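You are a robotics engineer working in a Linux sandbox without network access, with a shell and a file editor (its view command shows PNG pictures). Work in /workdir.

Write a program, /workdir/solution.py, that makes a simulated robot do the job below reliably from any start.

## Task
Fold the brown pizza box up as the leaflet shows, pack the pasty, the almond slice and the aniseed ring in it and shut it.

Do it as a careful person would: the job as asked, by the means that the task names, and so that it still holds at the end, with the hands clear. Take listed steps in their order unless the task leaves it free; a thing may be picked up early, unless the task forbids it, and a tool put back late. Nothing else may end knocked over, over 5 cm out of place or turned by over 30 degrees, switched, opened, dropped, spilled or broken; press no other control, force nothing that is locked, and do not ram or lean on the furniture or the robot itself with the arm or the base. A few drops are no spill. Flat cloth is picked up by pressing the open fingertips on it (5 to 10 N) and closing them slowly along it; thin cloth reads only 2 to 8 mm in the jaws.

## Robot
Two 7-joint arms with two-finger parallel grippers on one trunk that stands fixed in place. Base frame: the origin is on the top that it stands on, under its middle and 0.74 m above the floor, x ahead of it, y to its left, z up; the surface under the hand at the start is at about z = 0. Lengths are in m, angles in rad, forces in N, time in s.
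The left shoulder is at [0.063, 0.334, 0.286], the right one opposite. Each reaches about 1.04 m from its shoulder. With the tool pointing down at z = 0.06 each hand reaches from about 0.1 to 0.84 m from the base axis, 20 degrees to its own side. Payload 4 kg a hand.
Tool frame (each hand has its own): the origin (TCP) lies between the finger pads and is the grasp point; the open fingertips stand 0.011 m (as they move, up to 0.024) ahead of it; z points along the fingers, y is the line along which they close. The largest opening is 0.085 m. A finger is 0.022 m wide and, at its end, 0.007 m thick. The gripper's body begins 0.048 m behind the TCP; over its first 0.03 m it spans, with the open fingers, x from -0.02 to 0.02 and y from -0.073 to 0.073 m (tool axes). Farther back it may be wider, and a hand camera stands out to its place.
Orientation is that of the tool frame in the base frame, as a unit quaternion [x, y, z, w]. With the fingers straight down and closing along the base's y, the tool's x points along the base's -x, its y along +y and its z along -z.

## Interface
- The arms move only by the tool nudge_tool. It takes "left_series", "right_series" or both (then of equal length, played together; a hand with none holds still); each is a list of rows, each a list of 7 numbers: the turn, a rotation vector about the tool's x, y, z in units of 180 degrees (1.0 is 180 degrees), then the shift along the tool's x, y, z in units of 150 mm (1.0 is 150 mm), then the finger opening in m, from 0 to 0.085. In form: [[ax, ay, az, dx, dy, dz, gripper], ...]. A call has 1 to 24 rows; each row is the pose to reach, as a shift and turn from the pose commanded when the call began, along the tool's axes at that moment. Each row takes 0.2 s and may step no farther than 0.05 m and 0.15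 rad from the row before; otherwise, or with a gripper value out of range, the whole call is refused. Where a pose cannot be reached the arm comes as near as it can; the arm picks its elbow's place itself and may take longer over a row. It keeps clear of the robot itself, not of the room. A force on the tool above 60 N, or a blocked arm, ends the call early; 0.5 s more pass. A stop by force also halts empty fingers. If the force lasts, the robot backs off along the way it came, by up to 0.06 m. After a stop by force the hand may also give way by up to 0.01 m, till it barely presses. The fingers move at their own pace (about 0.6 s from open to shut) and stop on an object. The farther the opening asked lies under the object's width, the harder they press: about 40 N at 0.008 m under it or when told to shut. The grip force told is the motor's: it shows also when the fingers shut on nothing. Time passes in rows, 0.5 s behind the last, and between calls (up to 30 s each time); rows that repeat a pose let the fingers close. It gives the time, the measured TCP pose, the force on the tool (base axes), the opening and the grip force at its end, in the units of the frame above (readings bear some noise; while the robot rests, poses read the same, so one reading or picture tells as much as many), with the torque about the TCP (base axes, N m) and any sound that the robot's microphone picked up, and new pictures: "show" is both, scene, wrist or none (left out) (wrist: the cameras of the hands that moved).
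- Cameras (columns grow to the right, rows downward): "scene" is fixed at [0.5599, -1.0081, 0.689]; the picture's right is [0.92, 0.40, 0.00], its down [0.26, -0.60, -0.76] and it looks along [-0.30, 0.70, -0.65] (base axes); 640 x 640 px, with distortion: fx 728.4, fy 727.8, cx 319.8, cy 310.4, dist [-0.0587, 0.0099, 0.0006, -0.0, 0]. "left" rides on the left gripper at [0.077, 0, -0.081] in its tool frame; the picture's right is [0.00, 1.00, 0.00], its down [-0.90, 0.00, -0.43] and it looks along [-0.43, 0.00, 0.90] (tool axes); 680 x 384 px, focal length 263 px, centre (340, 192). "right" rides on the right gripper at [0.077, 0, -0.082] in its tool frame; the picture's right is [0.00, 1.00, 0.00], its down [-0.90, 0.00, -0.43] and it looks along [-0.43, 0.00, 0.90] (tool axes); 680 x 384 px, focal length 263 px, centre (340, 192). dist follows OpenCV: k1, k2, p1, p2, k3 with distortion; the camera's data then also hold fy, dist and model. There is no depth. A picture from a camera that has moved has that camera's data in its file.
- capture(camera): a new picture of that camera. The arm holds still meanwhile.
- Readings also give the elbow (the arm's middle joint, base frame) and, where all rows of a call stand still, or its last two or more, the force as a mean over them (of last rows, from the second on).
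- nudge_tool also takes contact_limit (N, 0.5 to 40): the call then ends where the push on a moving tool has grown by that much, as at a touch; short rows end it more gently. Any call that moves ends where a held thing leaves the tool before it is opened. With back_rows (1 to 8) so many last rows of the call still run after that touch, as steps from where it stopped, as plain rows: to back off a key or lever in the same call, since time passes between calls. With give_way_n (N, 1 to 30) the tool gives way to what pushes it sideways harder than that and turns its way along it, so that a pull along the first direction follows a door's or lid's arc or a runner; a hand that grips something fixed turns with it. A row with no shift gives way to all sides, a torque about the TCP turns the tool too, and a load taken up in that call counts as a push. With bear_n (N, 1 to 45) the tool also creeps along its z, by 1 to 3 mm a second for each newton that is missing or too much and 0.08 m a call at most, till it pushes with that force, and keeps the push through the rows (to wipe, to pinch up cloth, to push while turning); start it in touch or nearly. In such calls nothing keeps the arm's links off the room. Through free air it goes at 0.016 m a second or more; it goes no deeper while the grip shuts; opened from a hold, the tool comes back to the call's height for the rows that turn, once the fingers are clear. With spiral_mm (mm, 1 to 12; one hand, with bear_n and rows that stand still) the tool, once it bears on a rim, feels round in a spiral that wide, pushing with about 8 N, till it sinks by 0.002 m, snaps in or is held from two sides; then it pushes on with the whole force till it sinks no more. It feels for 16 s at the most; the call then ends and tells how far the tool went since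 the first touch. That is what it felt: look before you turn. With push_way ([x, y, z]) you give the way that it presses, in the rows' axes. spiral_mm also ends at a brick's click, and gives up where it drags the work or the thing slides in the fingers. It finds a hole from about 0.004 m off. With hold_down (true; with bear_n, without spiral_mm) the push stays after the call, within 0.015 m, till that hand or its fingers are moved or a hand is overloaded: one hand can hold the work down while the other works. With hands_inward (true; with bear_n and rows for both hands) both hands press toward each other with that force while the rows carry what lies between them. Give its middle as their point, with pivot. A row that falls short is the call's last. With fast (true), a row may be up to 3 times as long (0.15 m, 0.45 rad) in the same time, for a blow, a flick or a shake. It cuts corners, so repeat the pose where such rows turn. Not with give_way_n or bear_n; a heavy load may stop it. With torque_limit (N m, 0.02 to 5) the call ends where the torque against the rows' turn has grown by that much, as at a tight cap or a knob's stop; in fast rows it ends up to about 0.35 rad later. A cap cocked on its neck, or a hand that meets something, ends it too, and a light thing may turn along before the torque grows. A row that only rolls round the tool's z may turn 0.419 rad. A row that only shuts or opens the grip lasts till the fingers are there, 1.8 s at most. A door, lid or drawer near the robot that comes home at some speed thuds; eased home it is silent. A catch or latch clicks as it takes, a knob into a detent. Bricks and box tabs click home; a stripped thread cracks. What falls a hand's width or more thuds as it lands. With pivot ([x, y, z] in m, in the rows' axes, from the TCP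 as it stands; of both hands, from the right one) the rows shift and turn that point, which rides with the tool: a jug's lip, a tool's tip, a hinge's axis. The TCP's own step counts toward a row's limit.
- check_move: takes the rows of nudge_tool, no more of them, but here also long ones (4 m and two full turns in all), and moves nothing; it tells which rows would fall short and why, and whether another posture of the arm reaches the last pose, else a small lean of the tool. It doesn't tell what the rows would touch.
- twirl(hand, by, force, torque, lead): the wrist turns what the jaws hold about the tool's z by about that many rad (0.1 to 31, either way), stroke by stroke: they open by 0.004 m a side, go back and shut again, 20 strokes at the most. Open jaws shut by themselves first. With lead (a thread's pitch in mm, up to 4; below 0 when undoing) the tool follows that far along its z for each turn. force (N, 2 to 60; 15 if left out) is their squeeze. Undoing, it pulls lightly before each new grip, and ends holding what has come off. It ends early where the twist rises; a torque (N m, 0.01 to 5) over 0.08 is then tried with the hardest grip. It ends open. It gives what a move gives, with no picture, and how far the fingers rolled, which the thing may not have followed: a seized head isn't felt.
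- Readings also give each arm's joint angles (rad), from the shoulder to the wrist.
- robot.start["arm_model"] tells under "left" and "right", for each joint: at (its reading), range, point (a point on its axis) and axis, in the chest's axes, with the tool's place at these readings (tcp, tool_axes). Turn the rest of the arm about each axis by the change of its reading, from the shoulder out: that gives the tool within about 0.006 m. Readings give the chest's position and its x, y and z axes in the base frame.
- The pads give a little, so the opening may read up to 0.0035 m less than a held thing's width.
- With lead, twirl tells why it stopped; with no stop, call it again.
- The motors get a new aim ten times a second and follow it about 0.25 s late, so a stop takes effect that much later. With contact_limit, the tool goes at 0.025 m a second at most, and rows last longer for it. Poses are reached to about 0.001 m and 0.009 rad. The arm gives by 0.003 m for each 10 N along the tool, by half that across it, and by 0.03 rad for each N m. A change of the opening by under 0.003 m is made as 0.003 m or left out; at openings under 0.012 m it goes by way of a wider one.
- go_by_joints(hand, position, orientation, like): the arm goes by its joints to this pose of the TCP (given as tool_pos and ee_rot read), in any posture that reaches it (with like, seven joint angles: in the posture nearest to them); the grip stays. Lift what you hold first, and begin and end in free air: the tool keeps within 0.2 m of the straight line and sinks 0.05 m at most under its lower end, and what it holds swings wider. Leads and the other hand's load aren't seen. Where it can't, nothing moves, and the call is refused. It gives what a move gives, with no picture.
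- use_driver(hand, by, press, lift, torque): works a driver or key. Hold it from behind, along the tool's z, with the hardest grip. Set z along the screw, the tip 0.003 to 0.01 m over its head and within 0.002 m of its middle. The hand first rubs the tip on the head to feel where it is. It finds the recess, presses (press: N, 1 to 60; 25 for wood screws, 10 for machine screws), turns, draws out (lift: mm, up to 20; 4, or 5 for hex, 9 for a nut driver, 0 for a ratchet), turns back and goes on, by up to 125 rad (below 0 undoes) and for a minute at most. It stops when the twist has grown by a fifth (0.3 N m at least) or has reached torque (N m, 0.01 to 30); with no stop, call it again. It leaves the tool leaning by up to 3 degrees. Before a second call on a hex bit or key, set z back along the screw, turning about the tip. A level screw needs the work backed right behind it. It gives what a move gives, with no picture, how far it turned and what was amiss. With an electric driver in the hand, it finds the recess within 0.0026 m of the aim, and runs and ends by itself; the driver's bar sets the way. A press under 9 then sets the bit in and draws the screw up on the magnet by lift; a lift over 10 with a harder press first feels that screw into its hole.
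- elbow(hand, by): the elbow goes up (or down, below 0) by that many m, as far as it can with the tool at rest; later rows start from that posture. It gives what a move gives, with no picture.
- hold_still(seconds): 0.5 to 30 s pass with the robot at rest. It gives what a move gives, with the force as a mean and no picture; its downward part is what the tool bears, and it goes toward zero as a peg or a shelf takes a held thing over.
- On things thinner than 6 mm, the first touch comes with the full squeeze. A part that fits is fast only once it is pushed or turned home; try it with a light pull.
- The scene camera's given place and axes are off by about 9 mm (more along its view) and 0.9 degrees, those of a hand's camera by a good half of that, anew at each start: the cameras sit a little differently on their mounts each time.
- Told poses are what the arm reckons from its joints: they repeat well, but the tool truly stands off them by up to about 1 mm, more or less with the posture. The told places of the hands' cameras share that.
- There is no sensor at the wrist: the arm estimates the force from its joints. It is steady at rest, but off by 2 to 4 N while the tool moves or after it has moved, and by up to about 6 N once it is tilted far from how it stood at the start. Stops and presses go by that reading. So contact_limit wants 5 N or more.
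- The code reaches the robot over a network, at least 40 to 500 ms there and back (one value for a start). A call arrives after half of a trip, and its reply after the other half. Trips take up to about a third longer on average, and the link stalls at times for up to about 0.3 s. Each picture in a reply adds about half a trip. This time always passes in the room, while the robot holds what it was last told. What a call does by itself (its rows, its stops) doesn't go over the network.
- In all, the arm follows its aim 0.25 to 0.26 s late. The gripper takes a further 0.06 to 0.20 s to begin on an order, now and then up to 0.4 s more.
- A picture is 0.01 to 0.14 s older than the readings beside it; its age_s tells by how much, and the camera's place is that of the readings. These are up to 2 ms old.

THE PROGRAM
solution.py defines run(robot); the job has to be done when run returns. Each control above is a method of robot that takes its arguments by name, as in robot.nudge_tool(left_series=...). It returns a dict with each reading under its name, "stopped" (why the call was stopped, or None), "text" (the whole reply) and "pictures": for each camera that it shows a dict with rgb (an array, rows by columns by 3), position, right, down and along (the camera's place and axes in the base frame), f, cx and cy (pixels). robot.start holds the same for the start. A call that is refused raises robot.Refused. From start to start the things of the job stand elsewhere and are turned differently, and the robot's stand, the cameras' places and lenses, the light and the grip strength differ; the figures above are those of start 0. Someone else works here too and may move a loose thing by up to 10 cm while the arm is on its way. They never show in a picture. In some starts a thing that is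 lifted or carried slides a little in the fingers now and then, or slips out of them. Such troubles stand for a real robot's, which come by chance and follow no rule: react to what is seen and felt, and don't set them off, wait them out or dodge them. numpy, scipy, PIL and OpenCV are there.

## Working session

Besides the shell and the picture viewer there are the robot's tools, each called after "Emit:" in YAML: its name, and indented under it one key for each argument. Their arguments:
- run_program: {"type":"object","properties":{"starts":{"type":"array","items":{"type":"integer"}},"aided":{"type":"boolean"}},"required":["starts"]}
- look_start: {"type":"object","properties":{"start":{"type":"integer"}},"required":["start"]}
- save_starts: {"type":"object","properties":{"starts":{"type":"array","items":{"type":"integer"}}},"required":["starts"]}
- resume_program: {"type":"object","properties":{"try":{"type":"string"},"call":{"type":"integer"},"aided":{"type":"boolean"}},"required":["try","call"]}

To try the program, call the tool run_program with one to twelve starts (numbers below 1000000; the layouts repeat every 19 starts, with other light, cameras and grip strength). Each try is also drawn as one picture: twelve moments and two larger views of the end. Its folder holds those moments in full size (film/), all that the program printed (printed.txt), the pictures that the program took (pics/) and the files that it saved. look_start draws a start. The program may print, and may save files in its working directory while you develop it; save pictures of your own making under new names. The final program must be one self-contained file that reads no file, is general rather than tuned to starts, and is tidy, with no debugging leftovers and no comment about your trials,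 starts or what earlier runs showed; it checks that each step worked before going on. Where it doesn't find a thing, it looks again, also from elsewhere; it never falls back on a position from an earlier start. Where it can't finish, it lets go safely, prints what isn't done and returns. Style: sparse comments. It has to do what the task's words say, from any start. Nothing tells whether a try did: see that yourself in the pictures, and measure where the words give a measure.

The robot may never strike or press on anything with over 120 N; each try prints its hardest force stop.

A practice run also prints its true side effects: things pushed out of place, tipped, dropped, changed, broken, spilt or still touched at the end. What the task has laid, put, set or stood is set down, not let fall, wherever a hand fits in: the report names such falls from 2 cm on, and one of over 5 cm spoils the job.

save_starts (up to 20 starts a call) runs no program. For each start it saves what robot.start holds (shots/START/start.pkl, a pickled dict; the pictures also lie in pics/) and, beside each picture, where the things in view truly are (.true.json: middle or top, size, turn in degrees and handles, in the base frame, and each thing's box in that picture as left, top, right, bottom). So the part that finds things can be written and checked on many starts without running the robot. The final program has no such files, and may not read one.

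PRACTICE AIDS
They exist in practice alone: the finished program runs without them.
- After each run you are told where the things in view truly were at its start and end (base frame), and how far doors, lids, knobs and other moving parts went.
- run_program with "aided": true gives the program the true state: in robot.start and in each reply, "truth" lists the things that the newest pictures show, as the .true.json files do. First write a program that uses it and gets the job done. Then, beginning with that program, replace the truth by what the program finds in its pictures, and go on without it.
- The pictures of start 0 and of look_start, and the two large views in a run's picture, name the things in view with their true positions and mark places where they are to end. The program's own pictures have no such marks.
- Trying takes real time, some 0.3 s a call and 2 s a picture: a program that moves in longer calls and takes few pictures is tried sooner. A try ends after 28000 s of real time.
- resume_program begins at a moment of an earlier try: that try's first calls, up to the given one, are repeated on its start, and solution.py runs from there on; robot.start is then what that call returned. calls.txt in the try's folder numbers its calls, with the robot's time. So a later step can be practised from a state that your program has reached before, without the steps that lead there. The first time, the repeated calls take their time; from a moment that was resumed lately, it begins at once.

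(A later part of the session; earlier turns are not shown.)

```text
truly, at the start (base frame, m): brown pizza box middle [0.06, -0.16, 0.002], turned -5.0 degrees; pasty middle [0.356, -0.493, 0.023], turned 82.0 degrees; almond slice middle [0.273, -0.482, 0.023], turned 82.0 degrees; aniseed ring middle [0.189, -0.471, 0.022], turned 82.0 degrees; brown pizza box leaflet middle [0.412, -0.047, 0.133], turned -89.0 degrees; baking board middle [0.273, -0.482, 0.006], turned 82.0 degrees
truly, at the end (base frame, m): brown pizza box middle [0.194, -0.135, 0.002], turned -9.0 degrees; brown pizza box inside top [0.194, -0.133, 0.003], turned -9.0 degrees; brown pizza box leaflet middle [0.412, -0.047, 0.133], turned -89.0 degrees; baking board middle [0.273, -0.482, 0.006], turned 82.0 degrees; brown pizza box back wall middle [0.208, -0.044, 0.021], turned to 90.6 degrees (shut 90.0, open 0.0); brown pizza box left back ear middle [0.144, -0.037, 0.021], turned to 90.0 degrees (shut 90.0, open 0.0); brown pizza box lid middle [0.195, -0.13, 0.036], turned to 91.5 degrees (shut 90.0, open 0.0); brown pizza box right lid wing middle [0.276, -0.145, 0.022], turned to 87.0 degrees (shut 90.0, open 0.0); brown pizza box right side middle [0.279, -0.148, 0.021], turned to 89.5 degrees (shut 90.0, open 0.0)
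truly, parts that move: brown pizza box right lid wing turns from 90 (shut) to 0 (open) degrees: 0 at the start, 0 to 103.7 on the way, 87 at the end; brown pizza box right back ear turns from 90 (shut) to 0 (open) degrees: 0 at the start, -72.3 to 145.9 on the way, 88.9 at the end; brown pizza box lid flap turns from 90 (shut) to 0 (open) degrees: 0 at the start, -1.3 to 165.2 on the way, 95.8 at the end; brown pizza box lid turns from 90 (shut) to 0 (open) degrees: 0 at the start, -0.4 to 91.5 on the way, 91.5 at the end; brown pizza box back wall turns from 90 (shut) to 0 (open) degrees: -0 at the start, -0.2 to 90.9 on the way, 90.6 at the end; brown pizza box left back ear turns from 90 (shut) to 0 (open) degrees: 0 at the start, -74.6 to 151.1 on the way, 90 at the end; brown pizza box left lid wing turns from 90 (shut) to 0 (open) degrees: 0 at the start, 0 to 98.2 on the way, 86.9 at the end; brown pizza box left side turns from 90 (shut) to 0 (open) degrees: 0 at the start, 0 to 159.3 on the way, 89.3 at the end

start 67: the program ran to its end; ended at 1111 s after 483 calls; force stops 0; side effects: none; picture: runs/065_start67/film.png
truly, at the start (base frame, m): brown pizza box middle [0.169, 0.058, 0.002], turned -14.0 degrees; pasty middle [0.374, -0.266, 0.023], turned 99.0 degrees; brown pizza box inside top [0.169, 0.06, 0.003], turned -14.0 degrees; almond slice middle [0.292, -0.278, 0.023], turned 99.0 degrees; aniseed ring middle [0.208, -0.291, 0.022], turned 99.0 degrees; brown pizza box leaflet middle [0.454, 0.055, 0.133], turned -103.0 degrees; baking board middle [0.292, -0.278, 0.006], turned 99.0 degrees; brown pizza box right side middle [0.271, 0.032, 0.002], turned to 0.0 degrees (shut 90.0, open 0.0); brown pizza box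 right front ear middle [0.243, -0.076, 0.002], turned to 0.0 degrees (shut 90.0, open 0.0); brown pizza box right back ear middle [0.298, 0.139, 0.002], turned to 0.0 degrees (shut 90.0, open 0.0)
truly, at the end (base frame, m): brown pizza box middle [0.272, 0.387, 0.002], turned -79.0 degrees; brown pizza box inside top [0.274, 0.387, 0.003], turned -79.0 degrees; brown pizza box leaflet middle [0.454, 0.055, 0.133], turned -103.0 degrees; brown pizza box right lid wing middle [0.291, 0.306, 0.024], turned to 86.9 degrees (shut 90.0, open 0.0); brown pizza box right side middle [0.289, 0.302, 0.021], turned to 89.6 degrees (shut 90.0, open 0.0); baking board middle [0.292, -0.278, 0.006], turned 99.0 degrees; brown pizza box lid middle [0.277, 0.388, 0.038], turned to 90.1 degrees (shut 90.0, open 0.0); brown pizza box wall top middle [0.186, 0.369, 0.039], turned to 94.4 degrees (shut 90.0, open 0.0); brown pizza box lid flap middle [0.194, 0.371, 0.023], turned to 94.7 degrees (shut 90.0, open 0.0); brown pizza box inner wall middle [0.189, 0.37, 0.02], turned to 84.5 degrees (shut 90.0, open 0.0); brown pizza box front wall middle [0.182, 0.369, 0.021], turned to 89.2 degrees (shut 90.0, open 0.0); brown pizza box back wall middle [0.362, 0.405, 0.021], turned to 90.6 degrees (shut 90.0, open 0.0)
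truly, parts that move: brown pizza box right side turns from 90 (shut) to 0 (open) degrees: 0 at the start, 0 to 158.2 on the way, 89.6 at the end; brown pizza box right front ear turns from 90 (shut) to 0 (open) degrees: 0 at the start, -70.9 to 146.1 on the way, 89.5 at the end; brown pizza box right back ear turns from 90 (shut) to 0 (open) degrees: 0 at the start, -70.9 to 144.1 on the way, 88.8 at the end; brown pizza box right lid wing turns from 90 (shut) to 0 (open) degrees: 0 at the start, 0 to 97.5 on the way, 86.9 at the end; brown pizza box back wall turns from 90 (shut) to 0 (open) degrees: -0 at the start, -0.2 to 90.8 on the way, 90.6 at the end; brown pizza box lid turns from 90 (shut) to 0 (open) degrees: 0 at the start, -0.3 to 90.1 on the way, 90.1 at the end; brown pizza box left back ear turns from 90 (shut) to 0 (open) degrees: 0 at the start, -72.2 to 146.7 on the way, 90 at the end; brown pizza box front wall turns from 90 (shut) to 0 (open) degrees: -0 at the start, -0 to 90.2 on the way, 89.2 at the end

start 72: the program ran to its end; ended at 1286 s after 473 calls; force stops 0; side effects: none; picture: runs/065_start72/film.png
truly, at the start (base frame, m): brown pizza box middle [0.306, -0.419, 0.002], turned 51.0 degrees; pasty middle [0.618, -0.518, 0.023], turned 135.0 degrees; brown pizza box inside top [0.305, -0.418, 0.003], turned 51.0 degrees; almond slice middle [0.56, -0.578, 0.023], turned 135.0 degrees; aniseed ring middle [0.5, -0.638, 0.022], turned 135.0 degrees; brown pizza box leaflet middle [0.468, -0.113, 0.133], turned -52.0 degrees; brown pizza box front wall middle [0.393, -0.489, 0.002], turned to -0.0 degrees (shut 90.0, open 0.0); brown pizza box wall top middle [0.41, -0.502, 0.002], turned to 0.0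 degrees (shut 90.0, open 0.0); brown pizza box inner wall middle [0.427, -0.516, 0.002], turned to 0.0 degrees (shut 90.0, open 0.0); brown pizza box right front ear middle [0.459, -0.407, 0.002], turned to 0.0 degrees (shut 90.0, open 0.0); brown pizza box right side middle [0.372, -0.337, 0.002], turned to 0.0 degrees (shut 90.0, open 0.0); brown pizza box left front ear middle [0.327, -0.571, 0.002], turned to 0.0 degrees (shut 90.0, open 0.0); brown pizza box right back ear middle [0.286, -0.268, 0.002], turned to 0.0 degrees (shut 90.0, open 0.0); brown pizza box right lid wing middle [0.195, -0.207, 0.002], turned to 0.0 degrees (shut 90.0, open 0.0); baking board middle [0.56, -0.578, 0.006], turned 135.0 degrees; brown pizza box left side middle [0.24, -0.502, 0.002], turned to 0.0 degrees (shut 90.0, open 0.0)
truly, at the end (base frame, m): brown pizza box middle [0.352, -0.357, 0.002], turned 87.0 degrees; brown pizza box inside top [0.351, -0.357, 0.003], turned 87.0 degrees; brown pizza box lid middle [0.348, -0.357, 0.037], turned to 91.2 degrees (shut 90.0, open 0.0); brown pizza box wall top middle [0.441, -0.361, 0.04], turned to 86.2 degrees (shut 90.0, open 0.0); brown pizza box left lid wing middle [0.346, -0.439, 0.022], turned to 87.0 degrees (shut 90.0, open 0.0); brown pizza box left side middle [0.348, -0.443, 0.021], turned to 89.5 degrees (shut 90.0, open 0.0); brown pizza box inner wall middle [0.437, -0.361, 0.021], turned to 92.7 degrees (shut 90.0, open 0.0); brown pizza box lid flap middle [0.432, -0.36, 0.02], turned to 96.7 degrees (shut 90.0, open 0.0); brown pizza box front wall middle [0.444, -0.361, 0.021], turned to 89.2 degrees (shut 90.0, open 0.0); brown pizza box back wall middle [0.261, -0.353, 0.021], turned to 90.5 degrees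 (shut 90.0, open 0.0); brown pizza box right side middle [0.356, -0.27, 0.021], turned to 89.4 degrees (shut 90.0, open 0.0); brown pizza box leaflet middle [0.468, -0.113, 0.133], turned -52.0 degrees; baking board middle [0.56, -0.578, 0.006], turned 135.0 degrees
truly, parts that move: brown pizza box front wall turns from 90 (shut) to 0 (open) degrees: -0 at the start, -0 to 90.8 on the way, 89.2 at the end; brown pizza box wall top turns from 90 (shut) to 0 (open) degrees: 0 at the start, 0 to 91.1 on the way, 86.2 at the end; brown pizza box inner wall turns from 90 (shut) to 0 (open) degrees: 0 at the start, 0 to 108.7 on the way, 92.7 at the end; brown pizza box right front ear turns from 90 (shut) to 0 (open) degrees: 0 at the start, -71.7 to 147 on the way, 89.5 at the end; brown pizza box right side turns from 90 (shut) to 0 (open) degrees: 0 at the start, 0 to 158.4 on the way, 89.4 at the end; brown pizza box left front ear turns from 90 (shut) to 0 (open) degrees: 0 at the start, -66.8 to 145.4 on the way, 89.5 at the end; brown pizza box right back ear turns from 90 (shut) to 0 (open) degrees: 0 at the start, -71.6 to 144.8 on the way, 85.5 at the end; brown pizza box right lid wing turns from 90 (shut) to 0 (open) degrees: 0 at the start, 0 to 105.5 on the way, 87 at the end

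start 91: the program ran to its end; ended at 1017 s after 470 calls; force stops 0; side effects: none; picture: runs/065_start91/film.png
truly, at the start (base frame, m): brown pizza box middle [0.306, -0.419, 0.002], turned 51.0 degrees; pasty middle [0.619, -0.518, 0.023], turned 136.0 degrees; brown pizza box inside top [0.305, -0.418, 0.003], turned 51.0 degrees; almond slice middle [0.56, -0.577, 0.023], turned 136.0 degrees; aniseed ring middle [0.5, -0.638, 0.022], turned 136.0 degrees; brown pizza box leaflet middle [0.468, -0.113, 0.133], turned -52.0 degrees; baking board middle [0.56, -0.577, 0.006], turned 136.0 degrees; brown pizza box inner wall middle [0.427, -0.516, 0.002], turned to 0.0 degrees (shut 90.0, open 0.0); brown pizza box wall top middle [0.41, -0.502, 0.002], turned to 0.0 degrees (shut 90.0, open 0.0); brown pizza box front wall middle [0.393, -0.488, 0.002], turned to -0.0 degrees (shut 90.0, open 0.0); brown pizza box left front ear middle [0.328, -0.571, 0.002], turned to 0.0 degrees (shut 90.0, open 0.0); brown pizza box right front ear middle [0.459, -0.407, 0.002], turned to 0.0 degrees (shut 90.0, open 0.0); brown pizza box left side middle [0.24, -0.502, 0.002], turned to 0.0 degrees (shut 90.0, open 0.0); brown pizza box right side middle [0.372, -0.337, 0.002], turned to 0.0 degrees (shut 90.0, open 0.0); brown pizza box right back ear middle [0.286, -0.268, 0.002], turned to 0.0 degrees (shut 90.0, open 0.0); brown pizza box back wall middle [0.22, -0.35, 0.002], turned to -0.0 degrees (shut 90.0, open 0.0)
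truly, at the end (base frame, m): brown pizza box inside top [0.366, -0.375, 0.003], turned 87.0 degrees; brown pizza box left lid wing middle [0.361, -0.458, 0.023], turned to 87.0 degrees (shut 90.0, open 0.0); brown pizza box left side middle [0.363, -0.462, 0.021], turned to 89.6 degrees (shut 90.0, open 0.0); brown pizza box lid middle [0.363, -0.375, 0.037], turned to 90.9 degrees (shut 90.0, open 0.0); brown pizza box wall top middle [0.456, -0.38, 0.04], turned to 84.7 degrees (shut 90.0, open 0.0); brown pizza box back wall middle [0.276, -0.371, 0.021], turned to 90.6 degrees (shut 90.0, open 0.0); brown pizza box lid flap middle [0.448, -0.38, 0.02], turned to 94.4 degrees (shut 90.0, open 0.0); brown pizza box inner wall middle [0.452, -0.38, 0.022], turned to 94.2 degrees (shut 90.0, open 0.0); brown pizza box front wall middle [0.459, -0.38, 0.021], turned to 89.2 degrees (shut 90.0, open 0.0); brown pizza box leaflet middle [0.468, -0.113, 0.133], turned -52.0 degrees; brown pizza box right side middle [0.372, -0.289, 0.021], turned to 89.6 degrees (shut 90.0, open 0.0); baking board middle [0.56, -0.577, 0.006], turned 136.0 degrees
truly, parts that move: brown pizza box inner wall turns from 90 (shut) to 0 (open) degrees: 0 at the start, 0 to 108.7 on the way, 94.2 at the end; brown pizza box wall top turns from 90 (shut) to 0 (open) degrees: 0 at the start, 0 to 88.6 on the way, 84.7 at the end; brown pizza box front wall turns from 90 (shut) to 0 (open) degrees: -0 at the start, -0 to 90.7 on the way, 89.2 at the end; brown pizza box left front ear turns from 90 (shut) to 0 (open) degrees: 0 at the start, -66.1 to 145.3 on the way, 89.5 at the end; brown pizza box right front ear turns from 90 (shut) to 0 (open) degrees: 0 at the start, -73.2 to 145.1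 on the way, 89.5 at the end; brown pizza box left side turns from 90 (shut) to 0 (open) degrees: 0 at the start, 0 to 156.7 on the way, 89.6 at the end; brown pizza box right side turns from 90 (shut) to 0 (open) degrees: 0 at the start, 0 to 158.9 on the way, 89.6 at the end; brown pizza box right back ear turns from 90 (shut) to 0 (open) degrees: 0 at the start, -73.1 to 146.3 on the way, 89 at the end

start 66: the program ran to its end; ended at 1328 s after 541 calls; force stops 0; side effects: none; picture: runs/065_start66/film.png
truly, at the start (base frame, m): brown pizza box middle [0.176, -0.214, 0.002], turned 34.0 degrees; pasty middle [0.452, -0.436, 0.023], turned 148.0 degrees; brown pizza box inside top [0.175, -0.213, 0.003], turned 34.0 degrees; almond slice middle [0.408, -0.507, 0.023], turned 148.0 degrees; aniseed ring middle [0.362, -0.579, 0.022], turned 148.0 degrees; brown pizza box leaflet middle [0.482, -0.092, 0.133], turned -45.0 degrees; baking board middle [0.408, -0.507, 0.006], turned 148.0 degrees; brown pizza box inner wall middle [0.262, -0.343, 0.002], turned to 0.0 degrees (shut 90.0, open 0.0); brown pizza box right front ear middle [0.325, -0.248, 0.002], turned to 0.0 degrees (shut 90.0, open 0.0); brown pizza box wall top middle [0.25, -0.325, 0.002], turned to 0.0 degrees (shut 90.0, open 0.0); brown pizza box right side middle [0.263, -0.155, 0.002], turned to 0.0 degrees (shut 90.0, open 0.0); brown pizza box front wall middle [0.237, -0.306, 0.002], turned to -0.0 degrees (shut 90.0, open 0.0); brown pizza box left front ear middle [0.15, -0.366, 0.002], turned to 0.0 degrees (shut 90.0, open 0.0); brown pizza box right back ear middle [0.202, -0.064, 0.002], turned to 0.0 degrees (shut 90.0, open 0.0)
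truly, at the end (base frame, m): brown pizza box inside top [0.323, -0.277, 0.003], turned 98.0 degrees; brown pizza box left side middle [0.337, -0.362, 0.021], turned to 89.5 degrees (shut 90.0, open 0.0); brown pizza box left lid wing middle [0.334, -0.359, 0.022], turned to 87.0 degrees (shut 90.0, open 0.0); baking board middle [0.408, -0.507, 0.006], turned 148.0 degrees; brown pizza box left front ear middle [0.421, -0.327, 0.021], turned to 89.5 degrees (shut 90.0, open 0.0); brown pizza box left back ear middle [0.246, -0.353, 0.021], turned to 90.0 degrees (shut 90.0, open 0.0); brown pizza box lid middle [0.32, -0.277, 0.036], turned to 91.6 degrees (shut 90.0, open 0.0); brown pizza box wall top middle [0.412, -0.264, 0.04], turned to 87.2 degrees (shut 90.0, open 0.0); brown pizza box leaflet middle [0.482, -0.092, 0.133], turned -45.0 degrees; brown pizza box inner wall middle [0.408, -0.265, 0.021], turned to 91.7 degrees (shut 90.0, open 0.0); brown pizza box front wall middle [0.416, -0.264, 0.021], turned to 89.2 degrees (shut 90.0, open 0.0); brown pizza box lid flap middle [0.404, -0.265, 0.018], turned to 93.7 degrees (shut 90.0, open 0.0); brown pizza box back wall middle [0.234, -0.289, 0.021], turned to 90.6 degrees (shut 90.0, open 0.0); brown pizza box right side middle [0.312, -0.191, 0.021], turned to 89.4 degrees (shut 90.0, open 0.0)
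truly, parts that move: brown pizza box inner wall turns from 90 (shut) to 0 (open) degrees: 0 at the start, 0 to 109.5 on the way, 91.7 at the end; brown pizza box right front ear turns from 90 (shut) to 0 (open) degrees: 0 at the start, -69.8 to 145.6 on the way, 89.5 at the end; brown pizza box wall top turns from 90 (shut) to 0 (open) degrees: 0 at the start, 0 to 93.3 on the way, 87.2 at the end; brown pizza box right side turns from 90 (shut) to 0 (open) degrees: 0 at the start, 0 to 157.9 on the way, 89.4 at the end; brown pizza box front wall turns from 90 (shut) to 0 (open) degrees: -0 at the start, -0 to 90.5 on the way, 89.2 at the end; brown pizza box left front ear turns from 90 (shut) to 0 (open) degrees: 0 at the start, -72.5 to 147.1 on the way, 89.5 at the end; brown pizza box right back ear turns from 90 (shut) to 0 (open) degrees: 0 at the start, -69.8 to 144.9 on the way, 85.3 at the end; brown pizza box right lid wing turns from 90 (shut) to 0 (open) degrees: 0 at the start, 0 to 99.7 on the way, 86.6 at the end

start 62: the program ran to its end; ended at 989 s after 449 calls; force stops 0; side effects: none; picture: runs/065_start62/film.png
truly, at the start (base frame, m): brown pizza box middle [0.317, -0.361, 0.002], turned 72.0 degrees; pasty middle [0.584, -0.481, 0.023], turned 150.0 degrees; brown pizza box inside top [0.315, -0.361, 0.003], turned 72.0 degrees; almond slice middle [0.543, -0.554, 0.023], turned 150.0 degrees; aniseed ring middle [0.5, -0.627, 0.022], turned 150.0 degrees; brown pizza box leaflet middle [0.501, -0.121, 0.133], turned -32.0 degrees; brown pizza box left front ear middle [0.391, -0.496, 0.002], turned to 0.0 degrees (shut 90.0, open 0.0); brown pizza box front wall middle [0.423, -0.395, 0.002], turned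 to -0.0 degrees (shut 90.0, open 0.0); brown pizza box wall top middle [0.444, -0.402, 0.002], turned to 0.0 degrees (shut 90.0, open 0.0); brown pizza box inner wall middle [0.465, -0.409, 0.002], turned to 0.0 degrees (shut 90.0, open 0.0); brown pizza box left side middle [0.285, -0.462, 0.002], turned to 0.0 degrees (shut 90.0, open 0.0); brown pizza box right front ear middle [0.456, -0.295, 0.002], turned to 0.0 degrees (shut 90.0, open 0.0); baking board middle [0.543, -0.554, 0.006], turned 150.0 degrees; brown pizza box right side middle [0.35, -0.261, 0.002], turned to 0.0 degrees (shut 90.0, open 0.0); brown pizza box right back ear middle [0.245, -0.227, 0.002], turned to 0.0 degrees (shut 90.0, open 0.0); brown pizza box left back ear middle [0.18, -0.428, 0.002], turned to 0.0 degrees (shut 90.0, open 0.0)
truly, at the end (base frame, m): brown pizza box inside top [0.355, -0.308, 0.003], turned 59.0 degrees; brown pizza box wall top middle [0.433, -0.354, 0.04], turned to 88.1 degrees (shut 90.0, open 0.0); brown pizza box left lid wing middle [0.312, -0.378, 0.022], turned to 87.0 degrees (shut 90.0, open 0.0); brown pizza box left side middle [0.312, -0.383, 0.021], turned to 89.7 degrees (shut 90.0, open 0.0); brown pizza box lid middle [0.353, -0.306, 0.037], turned to 91.2 degrees (shut 90.0, open 0.0); brown pizza box front wall middle [0.435, -0.356, 0.021], turned to 89.2 degrees (shut 90.0, open 0.0); brown pizza box lid flap middle [0.426, -0.35, 0.019], turned to 92.8 degrees (shut 90.0, open 0.0); brown pizza box back wall middle [0.278, -0.262, 0.021], turned to 90.6 degrees (shut 90.0, open 0.0); brown pizza box right lid wing middle [0.397, -0.236, 0.022], turned to 86.9 degrees (shut 90.0, open 0.0); brown pizza box right side middle [0.401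, -0.234, 0.021], turned to 89.3 degrees (shut 90.0, open 0.0); baking board middle [0.543, -0.554, 0.006], turned 150.0 degrees; brown pizza box leaflet middle [0.501, -0.121, 0.133], turned -32.0 degrees
truly, parts that move: brown pizza box left front ear turns from 90 (shut) to 0 (open) degrees: 0 at the start, -68.2 to 147.5 on the way, 89.5 at the end; brown pizza box front wall turns from 90 (shut) to 0 (open) degrees: -0 at the start, -0 to 90.8 on the way, 89.2 at the end; brown pizza box wall top turns from 90 (shut) to 0 (open) degrees: 0 at the start, 0 to 91.4 on the way, 88.1 at the end; brown pizza box inner wall turns from 90 (shut) to 0 (open) degrees: 0 at the start, 0 to 108.8 on the way, 90.8 at the end; brown pizza box left side turns from 90 (shut) to 0 (open) degrees: 0 at the start, 0 to 157.3 on the way, 89.7 at the end; brown pizza box right front ear turns from 90 (shut) to 0 (open) degrees: 0 at the start, -73.4 to 142.7 on the way, 89.5 at the end; brown pizza box right side turns from 90 (shut) to 0 (open) degrees: 0 at the start, 0 to 158.9 on the way, 89.3 at the end; brown pizza box right back ear turns from 90 (shut) to 0 (open) degrees: 0 at the start, -73.3 to 144.3 on the way, 90 at the end

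start 63: the program ran to its end; ended at 1051 s after 442 calls; force stops 0; side effects: none; picture: runs/065_start63/film.png
truly, at the start (base frame, m): brown pizza box middle [0.305, -0.368, 0.002], turned 72.0 degrees; pasty middle [0.598, -0.534, 0.023], turned 118.0 degrees; brown pizza box inside top [0.303, -0.368, 0.003], turned 72.0 degrees; almond slice middle [0.524, -0.573, 0.023], turned 118.0 degrees; aniseed ring middle [0.449, -0.613, 0.022], turned 118.0 degrees; brown pizza box leaflet middle [0.475, -0.11, 0.133], turned -34.0 degrees; baking board middle [0.524, -0.573, 0.006], turned 118.0 degrees; brown pizza box left front ear middle [0.378, -0.503, 0.002], turned to 0.0 degrees (shut 90.0, open 0.0); brown pizza box inner wall middle [0.452, -0.416, 0.002], turned to 0.0 degrees (shut 90.0, open 0.0); brown pizza box wall top middle [0.431, -0.409, 0.002], turned to 0.0 degrees (shut 90.0, open 0.0); brown pizza box front wall middle [0.41, -0.402, 0.002], turned to -0.0 degrees (shut 90.0, open 0.0); brown pizza box left side middle [0.272, -0.469, 0.002], turned to 0.0 degrees (shut 90.0, open 0.0); brown pizza box right front ear middle [0.444, -0.303, 0.002], turned to 0.0 degrees (shut 90.0, open 0.0); brown pizza box right side middle [0.338, -0.268, 0.002], turned to 0.0 degrees (shut 90.0, open 0.0); brown pizza box right back ear middle [0.233, -0.234, 0.002], turned to 0.0 degrees (shut 90.0, open 0.0); brown pizza box left back ear middle [0.168, -0.434, 0.002], turned to 0.0 degrees (shut 90.0, open 0.0)
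truly, at the end (base frame, m): brown pizza box inside top [0.354, -0.429, 0.003], turned -72.0 degrees; brown pizza box lid middle [0.356, -0.428, 0.037], turned to 90.9 degrees (shut 90.0, open 0.0); brown pizza box wall top middle [0.268, -0.457, 0.04], turned to 89.0 degrees (shut 90.0, open 0.0); brown pizza box right lid wing middle [0.38, -0.507, 0.023], turned to 86.9 degrees (shut 90.0, open 0.0); brown pizza box right side middle [0.379, -0.512, 0.021], turned to 89.3 degrees (shut 90.0, open 0.0); brown pizza box inner wall middle [0.272, -0.456, 0.021], turned to 90.0 degrees (shut 90.0, open 0.0); brown pizza box front wall middle [0.265, -0.459, 0.021], turned to 89.2 degrees (shut 90.0, open 0.0); brown pizza box back wall middle [0.439, -0.401, 0.021], turned to 90.7 degrees (shut 90.0, open 0.0); brown pizza box left side middle [0.325, -0.347, 0.021], turned to 89.5 degrees (shut 90.0, open 0.0); brown pizza box leaflet middle [0.475, -0.11, 0.133], turned -34.0 degrees; baking board middle [0.524, -0.573, 0.006], turned 118.0 degrees
truly, parts that move: brown pizza box left front ear turns from 90 (shut) to 0 (open) degrees: 0 at the start, -68.4 to 144.7 on the way, 89.5 at the end; brown pizza box inner wall turns from 90 (shut) to 0 (open) degrees: 0 at the start, 0 to 108.9 on the way, 90 at the end; brown pizza box wall top turns from 90 (shut) to 0 (open) degrees: 0 at the start, 0 to 90.9 on the way, 89 at the end; brown pizza box front wall turns from 90 (shut) to 0 (open) degrees: -0 at the start, -0 to 90.7 on the way, 89.2 at the end; brown pizza box left side turns from 90 (shut) to 0 (open) degrees: 0 at the start, 0 to 157.4 on the way, 89.5 at the end; brown pizza box right front ear turns from 90 (shut) to 0 (open) degrees: 0 at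 the start, -71.5 to 146.4 on the way, 89.5 at the end; brown pizza box right side turns from 90 (shut) to 0 (open) degrees: 0 at the start, 0 to 158.3 on the way, 89.3 at the end; brown pizza box right back ear turns from 90 (shut) to 0 (open) degrees: 0 at the start, -71.5 to 145 on the way, 89.1 at the end

start 69: the program ran to its end; ended at 954 s after 441 calls; force stops 0; side effects: none; picture: runs/065_start69/film.png
truly, at the start (base frame, m): brown pizza box middle [0.313, -0.437, 0.002], turned 66.0 degrees; pasty middle [0.52, -0.545, 0.023], turned 160.0 degrees; brown pizza box inside top [0.311, -0.437, 0.003], turned 66.0 degrees; almond slice middle [0.492, -0.623, 0.023], turned 160.0 degrees; aniseed ring middle [0.463, -0.703, 0.022], turned 160.0 degrees; brown pizza box inner wall middle [0.455, -0.5, 0.002], turned to 0.0 degrees (shut 90.0, open 0.0); brown pizza box wall top middle [0.435, -0.491, 0.002], turned to 0.0 degrees (shut 90.0, open 0.0); brown pizza box front wall middle [0.414, -0.482, 0.002], turned to -0.0 degrees (shut 90.0, open 0.0); baking board middle [0.492, -0.623, 0.006], turned 160.0 degrees; brown pizza box left front ear middle [0.373, -0.579, 0.002], turned to 0.0 degrees (shut 90.0, open 0.0); brown pizza box right front ear middle [0.457, -0.386, 0.002], turned to 0.0 degrees (shut 90.0, open 0.0); brown pizza box leaflet middle [0.591, -0.23, 0.133], turned -54.0 degrees; brown pizza box left side middle [0.27, -0.534, 0.002], turned to 0.0 degrees (shut 90.0, open 0.0); brown pizza box right side middle [0.355, -0.341, 0.002], turned to 0.0 degrees (shut 90.0, open 0.0); brown pizza box right back ear middle [0.254, -0.297, 0.002], turned to 0.0 degrees (shut 90.0, open 0.0); brown pizza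 box right lid wing middle [0.151, -0.261, 0.002], turned to 0.0 degrees (shut 90.0, open 0.0)
truly, at the end (base frame, m): brown pizza box middle [0.344, -0.344, 0.002], turned 83.0 degrees; brown pizza box inside top [0.343, -0.344, 0.003], turned 83.0 degrees; brown pizza box left lid wing middle [0.332, -0.426, 0.023], turned to 87.0 degrees (shut 90.0, open 0.0); brown pizza box left side middle [0.334, -0.43, 0.021], turned to 89.5 degrees (shut 90.0, open 0.0); brown pizza box lid middle [0.34, -0.344, 0.037], turned to 91.0 degrees (shut 90.0, open 0.0); brown pizza box wall top middle [0.432, -0.355, 0.039], turned to 92.3 degrees (shut 90.0, open 0.0); brown pizza box lid flap middle [0.424, -0.354, 0.02], turned to 94.0 degrees (shut 90.0, open 0.0); brown pizza box inner wall middle [0.429, -0.354, 0.021], turned to 86.7 degrees (shut 90.0, open 0.0); brown pizza box front wall middle [0.436, -0.355, 0.021], turned to 89.2 degrees (shut 90.0, open 0.0); brown pizza box back wall middle [0.254, -0.333, 0.021], turned to 90.6 degrees (shut 90.0, open 0.0); brown pizza box right side middle [0.355, -0.258, 0.021], turned to 89.6 degrees (shut 90.0, open 0.0); baking board middle [0.492, -0.623, 0.006], turned 160.0 degrees; brown pizza box leaflet middle [0.591, -0.23, 0.133], turned -54.0 degrees
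truly, parts that move: brown pizza box inner wall turns from 90 (shut) to 0 (open) degrees: 0 at the start, 0 to 108.6 on the way, 86.7 at the end; brown pizza box wall top turns from 90 (shut) to 0 (open) degrees: 0 at the start, 0 to 97.1 on the way, 92.3 at the end; brown pizza box front wall turns from 90 (shut) to 0 (open) degrees: -0 at the start, -0 to 90.7 on the way, 89.2 at the end; brown pizza box left front ear turns from 90 (shut) to 0 (open) degrees: 0 at the start, -70.9 to 145.4 on the way, 89.5 at the end; brown pizza box right front ear turns from 90 (shut) to 0 (open) degrees: 0 at the start, -72.1 to 147.1 on the way, 89.5 at the end; brown pizza box left side turns from 90 (shut) to 0 (open) degrees: 0 at the start, 0 to 158.2 on the way, 89.5 at the end; brown pizza box right side turns from 90 (shut) to 0 (open) degrees: 0 at the start, 0 to 158.5 on the way, 89.6 at the end; brown pizza box right back ear turns from 90 (shut) to 0 (open) degrees: 0 at the start, -72 to 148.4 on the way, 89.9 at the end

start 70: the program ran to its end; ended at 1829 s after 713 calls; force stops 0; side effects: aniseed ring was let fall 4 cm into its place; picture: runs/065_start70/film.png
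truly, at the start (base frame, m): brown pizza box middle [0.275, -0.416, 0.002], turned 19.0 degrees; pasty middle [0.527, -0.6, 0.023], turned -44.0 degrees; brown pizza box inside top [0.274, -0.415, 0.003], turned 19.0 degrees; almond slice middle [0.584, -0.54, 0.023], turned -44.0 degrees; aniseed ring middle [0.643, -0.479, 0.022], turned -44.0 degrees; brown pizza box leaflet middle [0.442, -0.115, 0.133], turned -51.0 degrees; brown pizza box right front ear middle [0.411, -0.488, 0.002], turned to 0.0 degrees (shut 90.0, open 0.0); brown pizza box right side middle [0.375, -0.382, 0.002], turned to 0.0 degrees (shut 90.0, open 0.0); brown pizza box front wall middle [0.31, -0.521, 0.002], turned to -0.0 degrees (shut 90.0, open 0.0); brown pizza box wall top middle [0.318, -0.542, 0.002], turned to 0.0 degrees (shut 90.0, open 0.0); brown pizza box inner wall middle [0.325, -0.563, 0.002], turned to 0.0 degrees (shut 90.0, open 0.0); brown pizza box right back ear middle [0.339, -0.278, 0.002], turned to 0.0 degrees (shut 90.0, open 0.0); brown pizza box left front ear middle [0.211, -0.556, 0.002], turned to 0.0 degrees (shut 90.0, open 0.0); brown pizza box back wall middle [0.239, -0.311, 0.002], turned to -0.0 degrees (shut 90.0, open 0.0); brown pizza box left side middle [0.175, -0.45, 0.002], turned to 0.0 degrees (shut 90.0, open 0.0); baking board middle [0.584, -0.54, 0.006], turned -44.0 degrees
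truly, at the end (base frame, m): brown pizza box middle [0.355, -0.359, 0.002], turned 50.0 degrees; pasty middle [0.322, -0.333, 0.014], turned -133.0 degrees; brown pizza box inside top [0.354, -0.358, 0.003], turned 50.0 degrees; almond slice middle [0.356, -0.408, 0.014], turned -130.0 degrees; aniseed ring middle [0.547, -0.461, 0.022], turned -66.0 degrees; brown pizza box lid flap middle [0.242, -0.263, 0.199], turned to 94.0 degrees (shut 90.0, open 0.0); brown pizza box left lid wing middle [0.198, -0.344, 0.118], turned to 54.3 degrees (shut 90.0, open 0.0); brown pizza box wall top middle [0.423, -0.416, 0.04], turned to 87.2 degrees (shut 90.0, open 0.0); brown pizza box lid middle [0.248, -0.268, 0.112], turned to 28.8 degrees (shut 90.0, open 0.0); brown pizza box right lid wing middle [0.314, -0.206, 0.118], turned to 52.5 degrees (shut 90.0, open 0.0); brown pizza box front wall middle [0.426, -0.419, 0.021], turned to 89.2 degrees (shut 90.0, open 0.0); brown pizza box left side middle [0.299, -0.426, 0.021], turned to 88.7 degrees (shut 90.0, open 0.0); brown pizza box left back ear middle [0.244, -0.351, 0.021], turned to 84.6 degrees (shut 90.0, open 0.0); brown pizza box right side middle [0.411, -0.293, 0.021], turned to 89.9 degrees (shut 90.0, open 0.0); brown pizza box leaflet middle [0.442, -0.115, 0.133], turned -51.0 degrees; brown pizza box back wall middle [0.275, -0.291, 0.015], turned to 45.9 degrees (shut 90.0, open 0.0)
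truly, parts that move: brown pizza box right front ear turns from 90 (shut) to 0 (open) degrees: 0 at the start, -72 to 146.1 on the way, 89.5 at the end; brown pizza box right side turns from 90 (shut) to 0 (open) degrees: 0 at the start, 0 to 158.5 on the way, 89.9 at the end; brown pizza box front wall turns from 90 (shut) to 0 (open) degrees: -0 at the start, -0 to 90.7 on the way, 89.2 at the end; brown pizza box wall top turns from 90 (shut) to 0 (open) degrees: 0 at the start, 0 to 91.6 on the way, 87.2 at the end; brown pizza box inner wall turns from 90 (shut) to 0 (open) degrees: 0 at the start, 0 to 108.7 on the way, 91.7 at the end; brown pizza box right back ear turns from 90 (shut) to 0 (open) degrees: 0 at the start, -71.9 to 149.2 on the way, 86.1 at the end; brown pizza box left front ear turns from 90 (shut) to 0 (open) degrees: 0 at the start, -68.3 to 142.4 on the way, 89.5 at the end; brown pizza box back wall turns from 90 (shut) to 0 (open) degrees: -0 at the start, -0 to 90.8 on the way, 45.9 at the end
Stopped: there is nothing between the fingers. Not done: pack the pastries, shut the box.
```

```bash
cd /workdir; for s in 74 93 70; do echo == $s; sed -n '/PACK/,$p' runs/065_start$s/trace.txt | cut -c1-150 | sed 's/; the commanded.*//' | head -60; done
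```

```text
== 74
#355 761s PACK
#355 761s   look right 290 pas1.81e[ 0.8 -4.1] alm1.99e[ 1.1 -0.6] ani1.83e[ 1.2 -1.1] pas1.60e[ 1.7 -0.8]
#365 795s   EXC in carry Failed('the pasty has moved')
#370 798s     pre [268.1 275.2 331.4] err bw=47 lid=30 rw=52 lw=51
#370 798s   look right 290 pas1.88e[ 1.1 -1.5] alm2.00e[1.4 0.6] ani1.86e[ 1.2 -0.2] pas1.44e[2.5 5.2]
#380 824s   ! stopped in row 18 (right hand): the force on the tool changed by as much as was asked
#380 824s   EXC in carry Failed("stopped in row 18 (right hand): the force on the tool changed by as much as was asked
#385 825s     pre [269.4 275.2 331.7] err bw=47 lid=29 rw=52(50) lw=50
#385 825s   look right 290 pas1.89e[ 1.1 -3. ] alm2.00e[ 1.3 -0.3] ani1.83e[ 1.2 -0.8] pas1.57e[1.3 6.1]
#394 848s   EXC in carry Failed('the pasty has moved')
#399 851s     pre [269.3 275.1 331.6] err bw=47 lid=29 rw=52(50) lw=50
#399 851s   look right 290 pas1.89e[ 1.1 -3. ] alm1.99e[ 1.3 -0.6] ani1.86e[ 1.2 -1.1] pas1.58e[0.8 5.9]
#409 880s   ! stopped in row 18 (right hand): the force on the tool changed by as much as was asked
#409 880s   EXC in carry Failed("stopped in row 18 (right hand): the force on the tool changed by as much as was asked
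#414 881s     pre [269.2 275.3 331.6] err bw=48 lid=29 rw=52(50) lw=50
#414 881s   look right 290 pas1.90e[ 1.1 -2.7] alm2.00e[ 1.3 -0.6] ani1.83e[ 1.2 -1.1] pas1.55e[0.6 6.2]
#424 910s   ! stopped in row 18 (right hand): the force on the tool changed by as much as was asked
#424 910s   EXC in carry Failed("stopped in row 18 (right hand): the force on the tool changed by as much as was asked
#429 912s     pre [269.1 275.1 331.6] err bw=47 lid=29 rw=52(50) lw=50
#429 912s   look right 290 pas1.89e[ 1.1 -2.7] alm2.00e[ 1.2 -0.9] ani1.83e[ 1.2 -1.8] pas1.64e[1.1 5.9]
#439 940s   ! stopped in row 18 (right hand): the force on the tool changed by as much as was asked
#439 940s   EXC in carry Failed("stopped in row 18 (right hand): the force on the tool changed by as much as was asked
#439 940s   EXC in pack Failed("stopped in row 18 (right hand): the force on the tool changed by as much as was asked
== 93
#355 894s PACK
#355 894s   look right 290 pas1.68e[-1.  -3.2] alm2.00e[-1.4  0.3] ani1.77e[-0.4  0.1] pas1.75e[-1.3  2. ]
#373 959s    grip 35.2 3.2
#376 969s   ! stopped in row 12 (right hand): the held thing left the tool
#376 969s   EXC in carry Failed('a pastry slipped from the fingers')
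#381 971s   look left 400
#387 990s     pre [255.3 257.6 331.7] err[-0.5 -2.6  0. ] bw=42(46) lid=33(30) rw=57(50) lw=49
#387 990s   look left 290 pas2.00e[-0.  -1.2] alm0.43 ani0.87
#389 997s   look right 290 alm2.00e[-1.1  0.3] ani1.74e[-1.9  0.8] pas1.71e[-2.5 -0.3]
#407 1054s    grip 35.2 2.9
#412 1066s   look left 290 pas1.86e[-2.1 -0.5] alm0.50 alm0.51 ani0.82
#416 1077s   look right 290 alm2.00e[-0.8  0. ] ani1.73e[-1.   0.4] alm1.52e[0.7 3.2]
#432 1131s    grip 36.5 3.4
#438 1147s   look left 290 alm1.99e[ 0.1 -1.1] ani0.87
#441 1152s   look right 290 ani1.77e[-1.6  1.1]
#444 1160s SLIDE
#459 1210s     pre [ 194.9 -223.6  379.3] err[ 0.4 -1.6 -0.3] bw=43(46) lid=31(29) rw=55(50) lw=45(50)
#459 1210s     [ 194.9 -223.6  379.3] err[ 0.4 -1.6 -0.3]  ani1.36e[ 0.6 -1.7]
#468 1241s   ! stopped in row 9 (right hand): the held thing left the tool
#475 1261s   ! stopped in row 9 (right hand): the held thing left the tool
#481 1277s    grip 47.7 2.8
#487 1289s   look right 290 ani1.74e[-3.8 -0.8]
#490 1293s     False [ 194.9 -223.6  379.3] err[ 0.4 -1.6 -0.3] bw=43(46) lid=31(29) rw=55(50) lw=45(50)
#490 1293s SLIDE
#502 1332s     pre [ 195.  -134.8  349. ] err[-1.  -0.8 -0.4] bw=45 lid=25(28) rw=51 lw=44
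#502 1332s     [ 195.  -134.8  349. ] err[-1.  -0.8 -0.4] 
#502 1332s STEP lead the wings into the box r:at[125. 139.] tilt32@-59 cam-172 l:at[-128.  142.] tilt22@138 cam-176
#511 1357s     pre [ 195.7 -133.   348.6] err[-0.3  1.  -0.7] bw=47(45) lid=27 rw=52(50) lw=41(50)
#516 1367s     True [ 193.6 -134.3  351.2] err[0.1 0.2 0.2] bw=87 lid=61(65) rw=96(87) lw=87
#516 1367s STEP press the lid shut l:at[ 0. -5.] tilt0@-180 cam180
#524 1392s     pre [ 193.3 -135.3  350.8] err[-0.2 -0.8 -0.1] bw=84 lid=68(65) rw=96(87) lw=87
#529 1405s     True [ 193.1 -136.1  350.8] err[-0.4 -1.6 -0.1] bw=90 lid=91 rw=96(87)
== 70
#373 890s PACK
#373 890s   look right 290 pas1.75e[-2.1 -1.3] alm2.00e[ 1.1 -1.1] ani1.83e[ 1.1 -1. ] pas1.76e[ 1.4 -2.5]
#389 942s    grip 35.5 3.0
#394 952s   look right 290 pas1.74e[-0.9 -2.1] alm0.44 alm0.44 ani0.90
#398 958s   look right 290 alm2.00e[-0.1 -0.8] ani1.82e[-0.2 -1. ] alm1.50e[0.6 2.7]
#412 1014s    grip 36.2 2.9
#418 1026s   look right 290 alm2.00e[ 1.5 -0. ] ani0.88
#421 1031s   look right 290 ani1.87e[ 2. -1.] ani1.64e[1.5 2.7]
#439 1094s    grip 48.8 2.9
#441 1098s   ! stopped in row 8 (right hand): the held thing left the tool
#441 1098s   EXC in carry Failed('a pastry slipped from the fingers')
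#446 1100s     pre [ 356.2 -359.6   49.7] err[ 0.7 -0.6 -0.1] bw=46 lid=30 rw=56(52) lw=59
#446 1100s   look right 290 ani1.92e[ 1.5 -1.8] ani1.35e[-0.   0.7]
#456 1128s    grip 52.3 3.6
#461 1138s   look right 290 ani0.91
#464 1142s   look right 290
#466 1147s   TRACKED [ 583.6 -539.9  -43.6] [ 577.6 -528.   -43. ] [([0.442, -0.115, 0.133], -51.0), ([0.578, -0.53, 0.006], -43.0)] ani1.93e[ 1.2 -0.
#472 1169s    grip 52.3 4.3
#477 1179s   look right 290 ani1.19e[1.9 0.7] ani1.19e[2.4 0. ]
#480 1183s   look right 290 ani1.63e[ 3.5 -2.5] ani1.33e[ 0.5 -4.2]
#511 1278s   EXC in carry Failed('there is nothing between the fingers')
#516 1280s     pre [ 356.7 -359.6   49.6] err[ 1.2 -0.6 -0.2] bw=45 lid=31(29) rw=56(52) lw=59
#516 1280s   look right 290 ani1.16e[ 2.5 -0.1] ani1.13e[-1.7  3.8]
#520 1288s   look right 290 ani1.52e[ 2.9 -2.4] ani1.30e[ 1.9 -1.9]
#551 1392s   EXC in carry Failed('there is nothing between the fingers')
#556 1394s     pre [ 357.5 -359.9   49.7] err[ 2.  -0.9 -0.1] bw=44(46) lid=31(29) rw=56(52) lw=59
#556 1394s   look right 290 ani1.24e[ 4. -2.] ani1.49e[ 4.7 -4. ] ani1.16e[ 4.2 -2. ]
#589 1503s   EXC in carry Failed('there is nothing between the fingers')
#594 1505s     pre [ 356.5 -359.4   49.7] err[ 1.  -0.4 -0.1] bw=45 lid=31(29) rw=56(52) lw=59
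#594 1505s   look right 290 ani1.10e[2.1 0. ] ani1.11e[-2.8  2.8]
#598 1514s   look right 290 ani1.46e[ 4.  -2.6] ani1.19e[ 1.5 -2.1]
#629 1609s   EXC in carry Failed('there is nothing between the fingers')
#634 1612s     pre [ 356.7 -359.6   49.7] err[ 1.2 -0.6 -0.1] bw=45 lid=31(29) rw=56(52) lw=59
#634 1612s   look right 290 ani0.90
#638 1620s   look right 290 ani1.46e[ 3.3 -3.5] ani1.19e[ 0.9 -2.3]
#669 1714s   EXC in carry Failed('there is nothing between the fingers')
#674 1716s     pre [ 356.6 -359.5   49.7] err[ 1.1 -0.5 -0.1] bw=45 lid=31(29) rw=55(52) lw=60
#674 1716s   look right 290 ani0.87
#678 1724s   look right 290 ani1.50e[ 3.3 -2.8] ani1.06e[ 1.1 -3. ]
#709 1819s   EXC in carry Failed('there is nothing between the fingers')
#709 1819s   EXC in pack Failed('there is nothing between the fingers')
```

```bash
cd /workdir; sed -n '/^def box_solids/,$p' src/30_box.py; cat dev/fd.py; timeout 60 python dev/fd.py 065_start74 372 384 pasty | cut -c1-220; ls runs/065_start74/pics | grep -E "^(37|38)[0-9]_right.png"
```

```text
def box_solids(folds):
    solids = []
    for name, pose in panel_poses(folds).items():
        corners = prism(PANELS[name].outline, CARD)
        low, high = corners.min(0), corners.max(0)
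        solids.append(Solid(pose @ pose_of((low + high) / 2, np.eye(3)), (high - low) / 2))
    return solids


def box_edges(folds):
    """Points along the edges of all panels."""
    points = []
    for corners in box_corners(folds).values():
        ring = corners[len(corners) // 2:]
        for a, b in zip(ring, np.roll(ring, 1, 0)):
            points += list(np.linspace(a, b, int(norm(b - a) / 25) + 1, endpoint=False))
    return np.array(points)


def solid_corners(solid, margin=8):
    ways = np.array([way for way in itertools.product((-1, 0, 1), repeat=3) if any(way)])
    corners = np.unique(ways[abs(ways).all(1)] * solid.half, axis=0)
    return carried(solid.pose, np.vstack(corners[:, None] + (solid.radius + margin) * ways / norm(ways)[:, None]))


def board_solid(place):
    """The board with what lies on it."""
    return Solid(shifted(on_table(place), 17 * Z), (57.5, 130, 17))


def leaflet_solid(place):
    """The leaning leaflet and the space behind it."""
    face = on_table(place) @ pose_of((0, -96, 0), turn(X, -27))
    return Solid(face @ pose_of((0, 100, 148), np.eye(3)), (210, 100, 150))


def rectangle(x, y, z, spacing):
    """Points round a rectangle with these half lengths."""
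    ring = np.array([(x, y, z), (-x, y, z), (-x, -y, z), (x, -y, z)], float)
    return np.vstack([np.linspace(a, b, int(norm(b - a) / spacing) + 1, endpoint=False)
                      for a, b in zip(ring, np.roll(ring, 1, 0))])


def pasty_outline(margin):
    arc = ray(np.linspace(10, 170, 15)).T * (42 + margin, 37 + margin) - (0, 18.5)
    return np.c_[np.vstack([arc, np.linspace((-38, -18.5 - margin), (38, -18.5 - margin), 11)]), np.full(26, 7)]


def slice_outline(margin):
    return rectangle(35 + margin, 19 + margin, 22, 9)


def ring_outline(margin):
    return np.c_[(26 + margin) * ray(np.arange(0, 360, 15)).T, np.full(24, 11)]


def crust(warmth, light):
    return np.interp(warmth, [0.24, 0.31], [0, 1]) * np.interp(warmth * light, [18, 40], [0, 1])


def icing(warmth, light):
    return np.interp(abs(warmth - 0.02), [0.07, 0.14], [1, 0]) * np.interp(light, [80, 140], [0, 1])


class Food(namedtuple('Food', 'name outline colour turns slot')):
    """A pastry, with the turns at which it can be gripped and its own spot in the box."""

    def width(self, angle):
        return np.ptp(self.outline(0)[:, :2] @ ray(angle + 90))


FOODS = [Food('pasty', pasty_outline, crust, (0, 180), (0, 42)),
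         Food('almond slice', slice_outline, icing, (0, 90, 180, 270), (-35, -33)),
         Food('aniseed ring', ring_outline, crust, range(0, 360, 45), (39, -29))]


import sys,pickle,numpy as np
np.set_printoptions(precision=1,suppress=True,linewidth=220)
log,snaps=pickle.load(open(f'/workdir/runs/{sys.argv[1]}/log.pkl','rb'))
for l in log:
    if int(sys.argv[2])<=l['n']<=int(sys.argv[3]) and l['call']!='capture':
        t=[v for k,v in l['truth'].items() if k.startswith(sys.argv[4])]
        print(l['n'],np.array(l['right_tool_pos'])*1e3,l['right_ft_force'],l['right_finger_gap'],l['right_finger_force'],t and (t[0]['centre'],t[0]['yaw']),(l['stopped'] or '')[8:50])
372 [ 248.7 -526.5  191.7] [3.0, -1.3, 0.9] 0.0653 0.0 ([0.328, -0.483, 0.023], 88.0) 
373 [ 248.8 -526.4  191.8] [2.7, -1.2, 0.8] 0.0851 0.0 ([0.328, -0.483, 0.023], 88.0) 
375 [ 248.7 -526.5  191.8] [2.5, -1.1, 0.6] 0.0851 0.1 ([0.328, -0.483, 0.023], 88.0) 
376 [ 248.7 -526.4  191.8] [2.5, -1.3, 0.9] 0.0472 0.1 ([0.328, -0.483, 0.023], 88.0) 
377 [ 329.1 -479.8   98.2] [-1.7, 0.2, 2.9] 0.0472 0.1 ([0.328, -0.483, 0.023], 88.0) 
378 [ 328.7 -479.5   62.9] [0.4, 0.4, 4.0] 0.0472 0.0 ([0.328, -0.483, 0.023], 88.0) 
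380 [ 329.3 -480.6   48.5] [2.0, 1.1, 7.6] 0.0496 0.3 ([0.328, -0.483, 0.023], 88.0) in row 18 (right hand): the force on the t
381 [ 329.3 -480.7   48.5] [2.2, 1.1, 7.5] 0.0496 0.1 ([0.328, -0.483, 0.023], 88.0) 
382 [ 328.  -480.7   98.5] [1.3, 0.6, 2.2] 0.0493 0.1 ([0.328, -0.483, 0.023], 88.0) 
373_right.png
379_right.png
384_right.png
388_right.png
```

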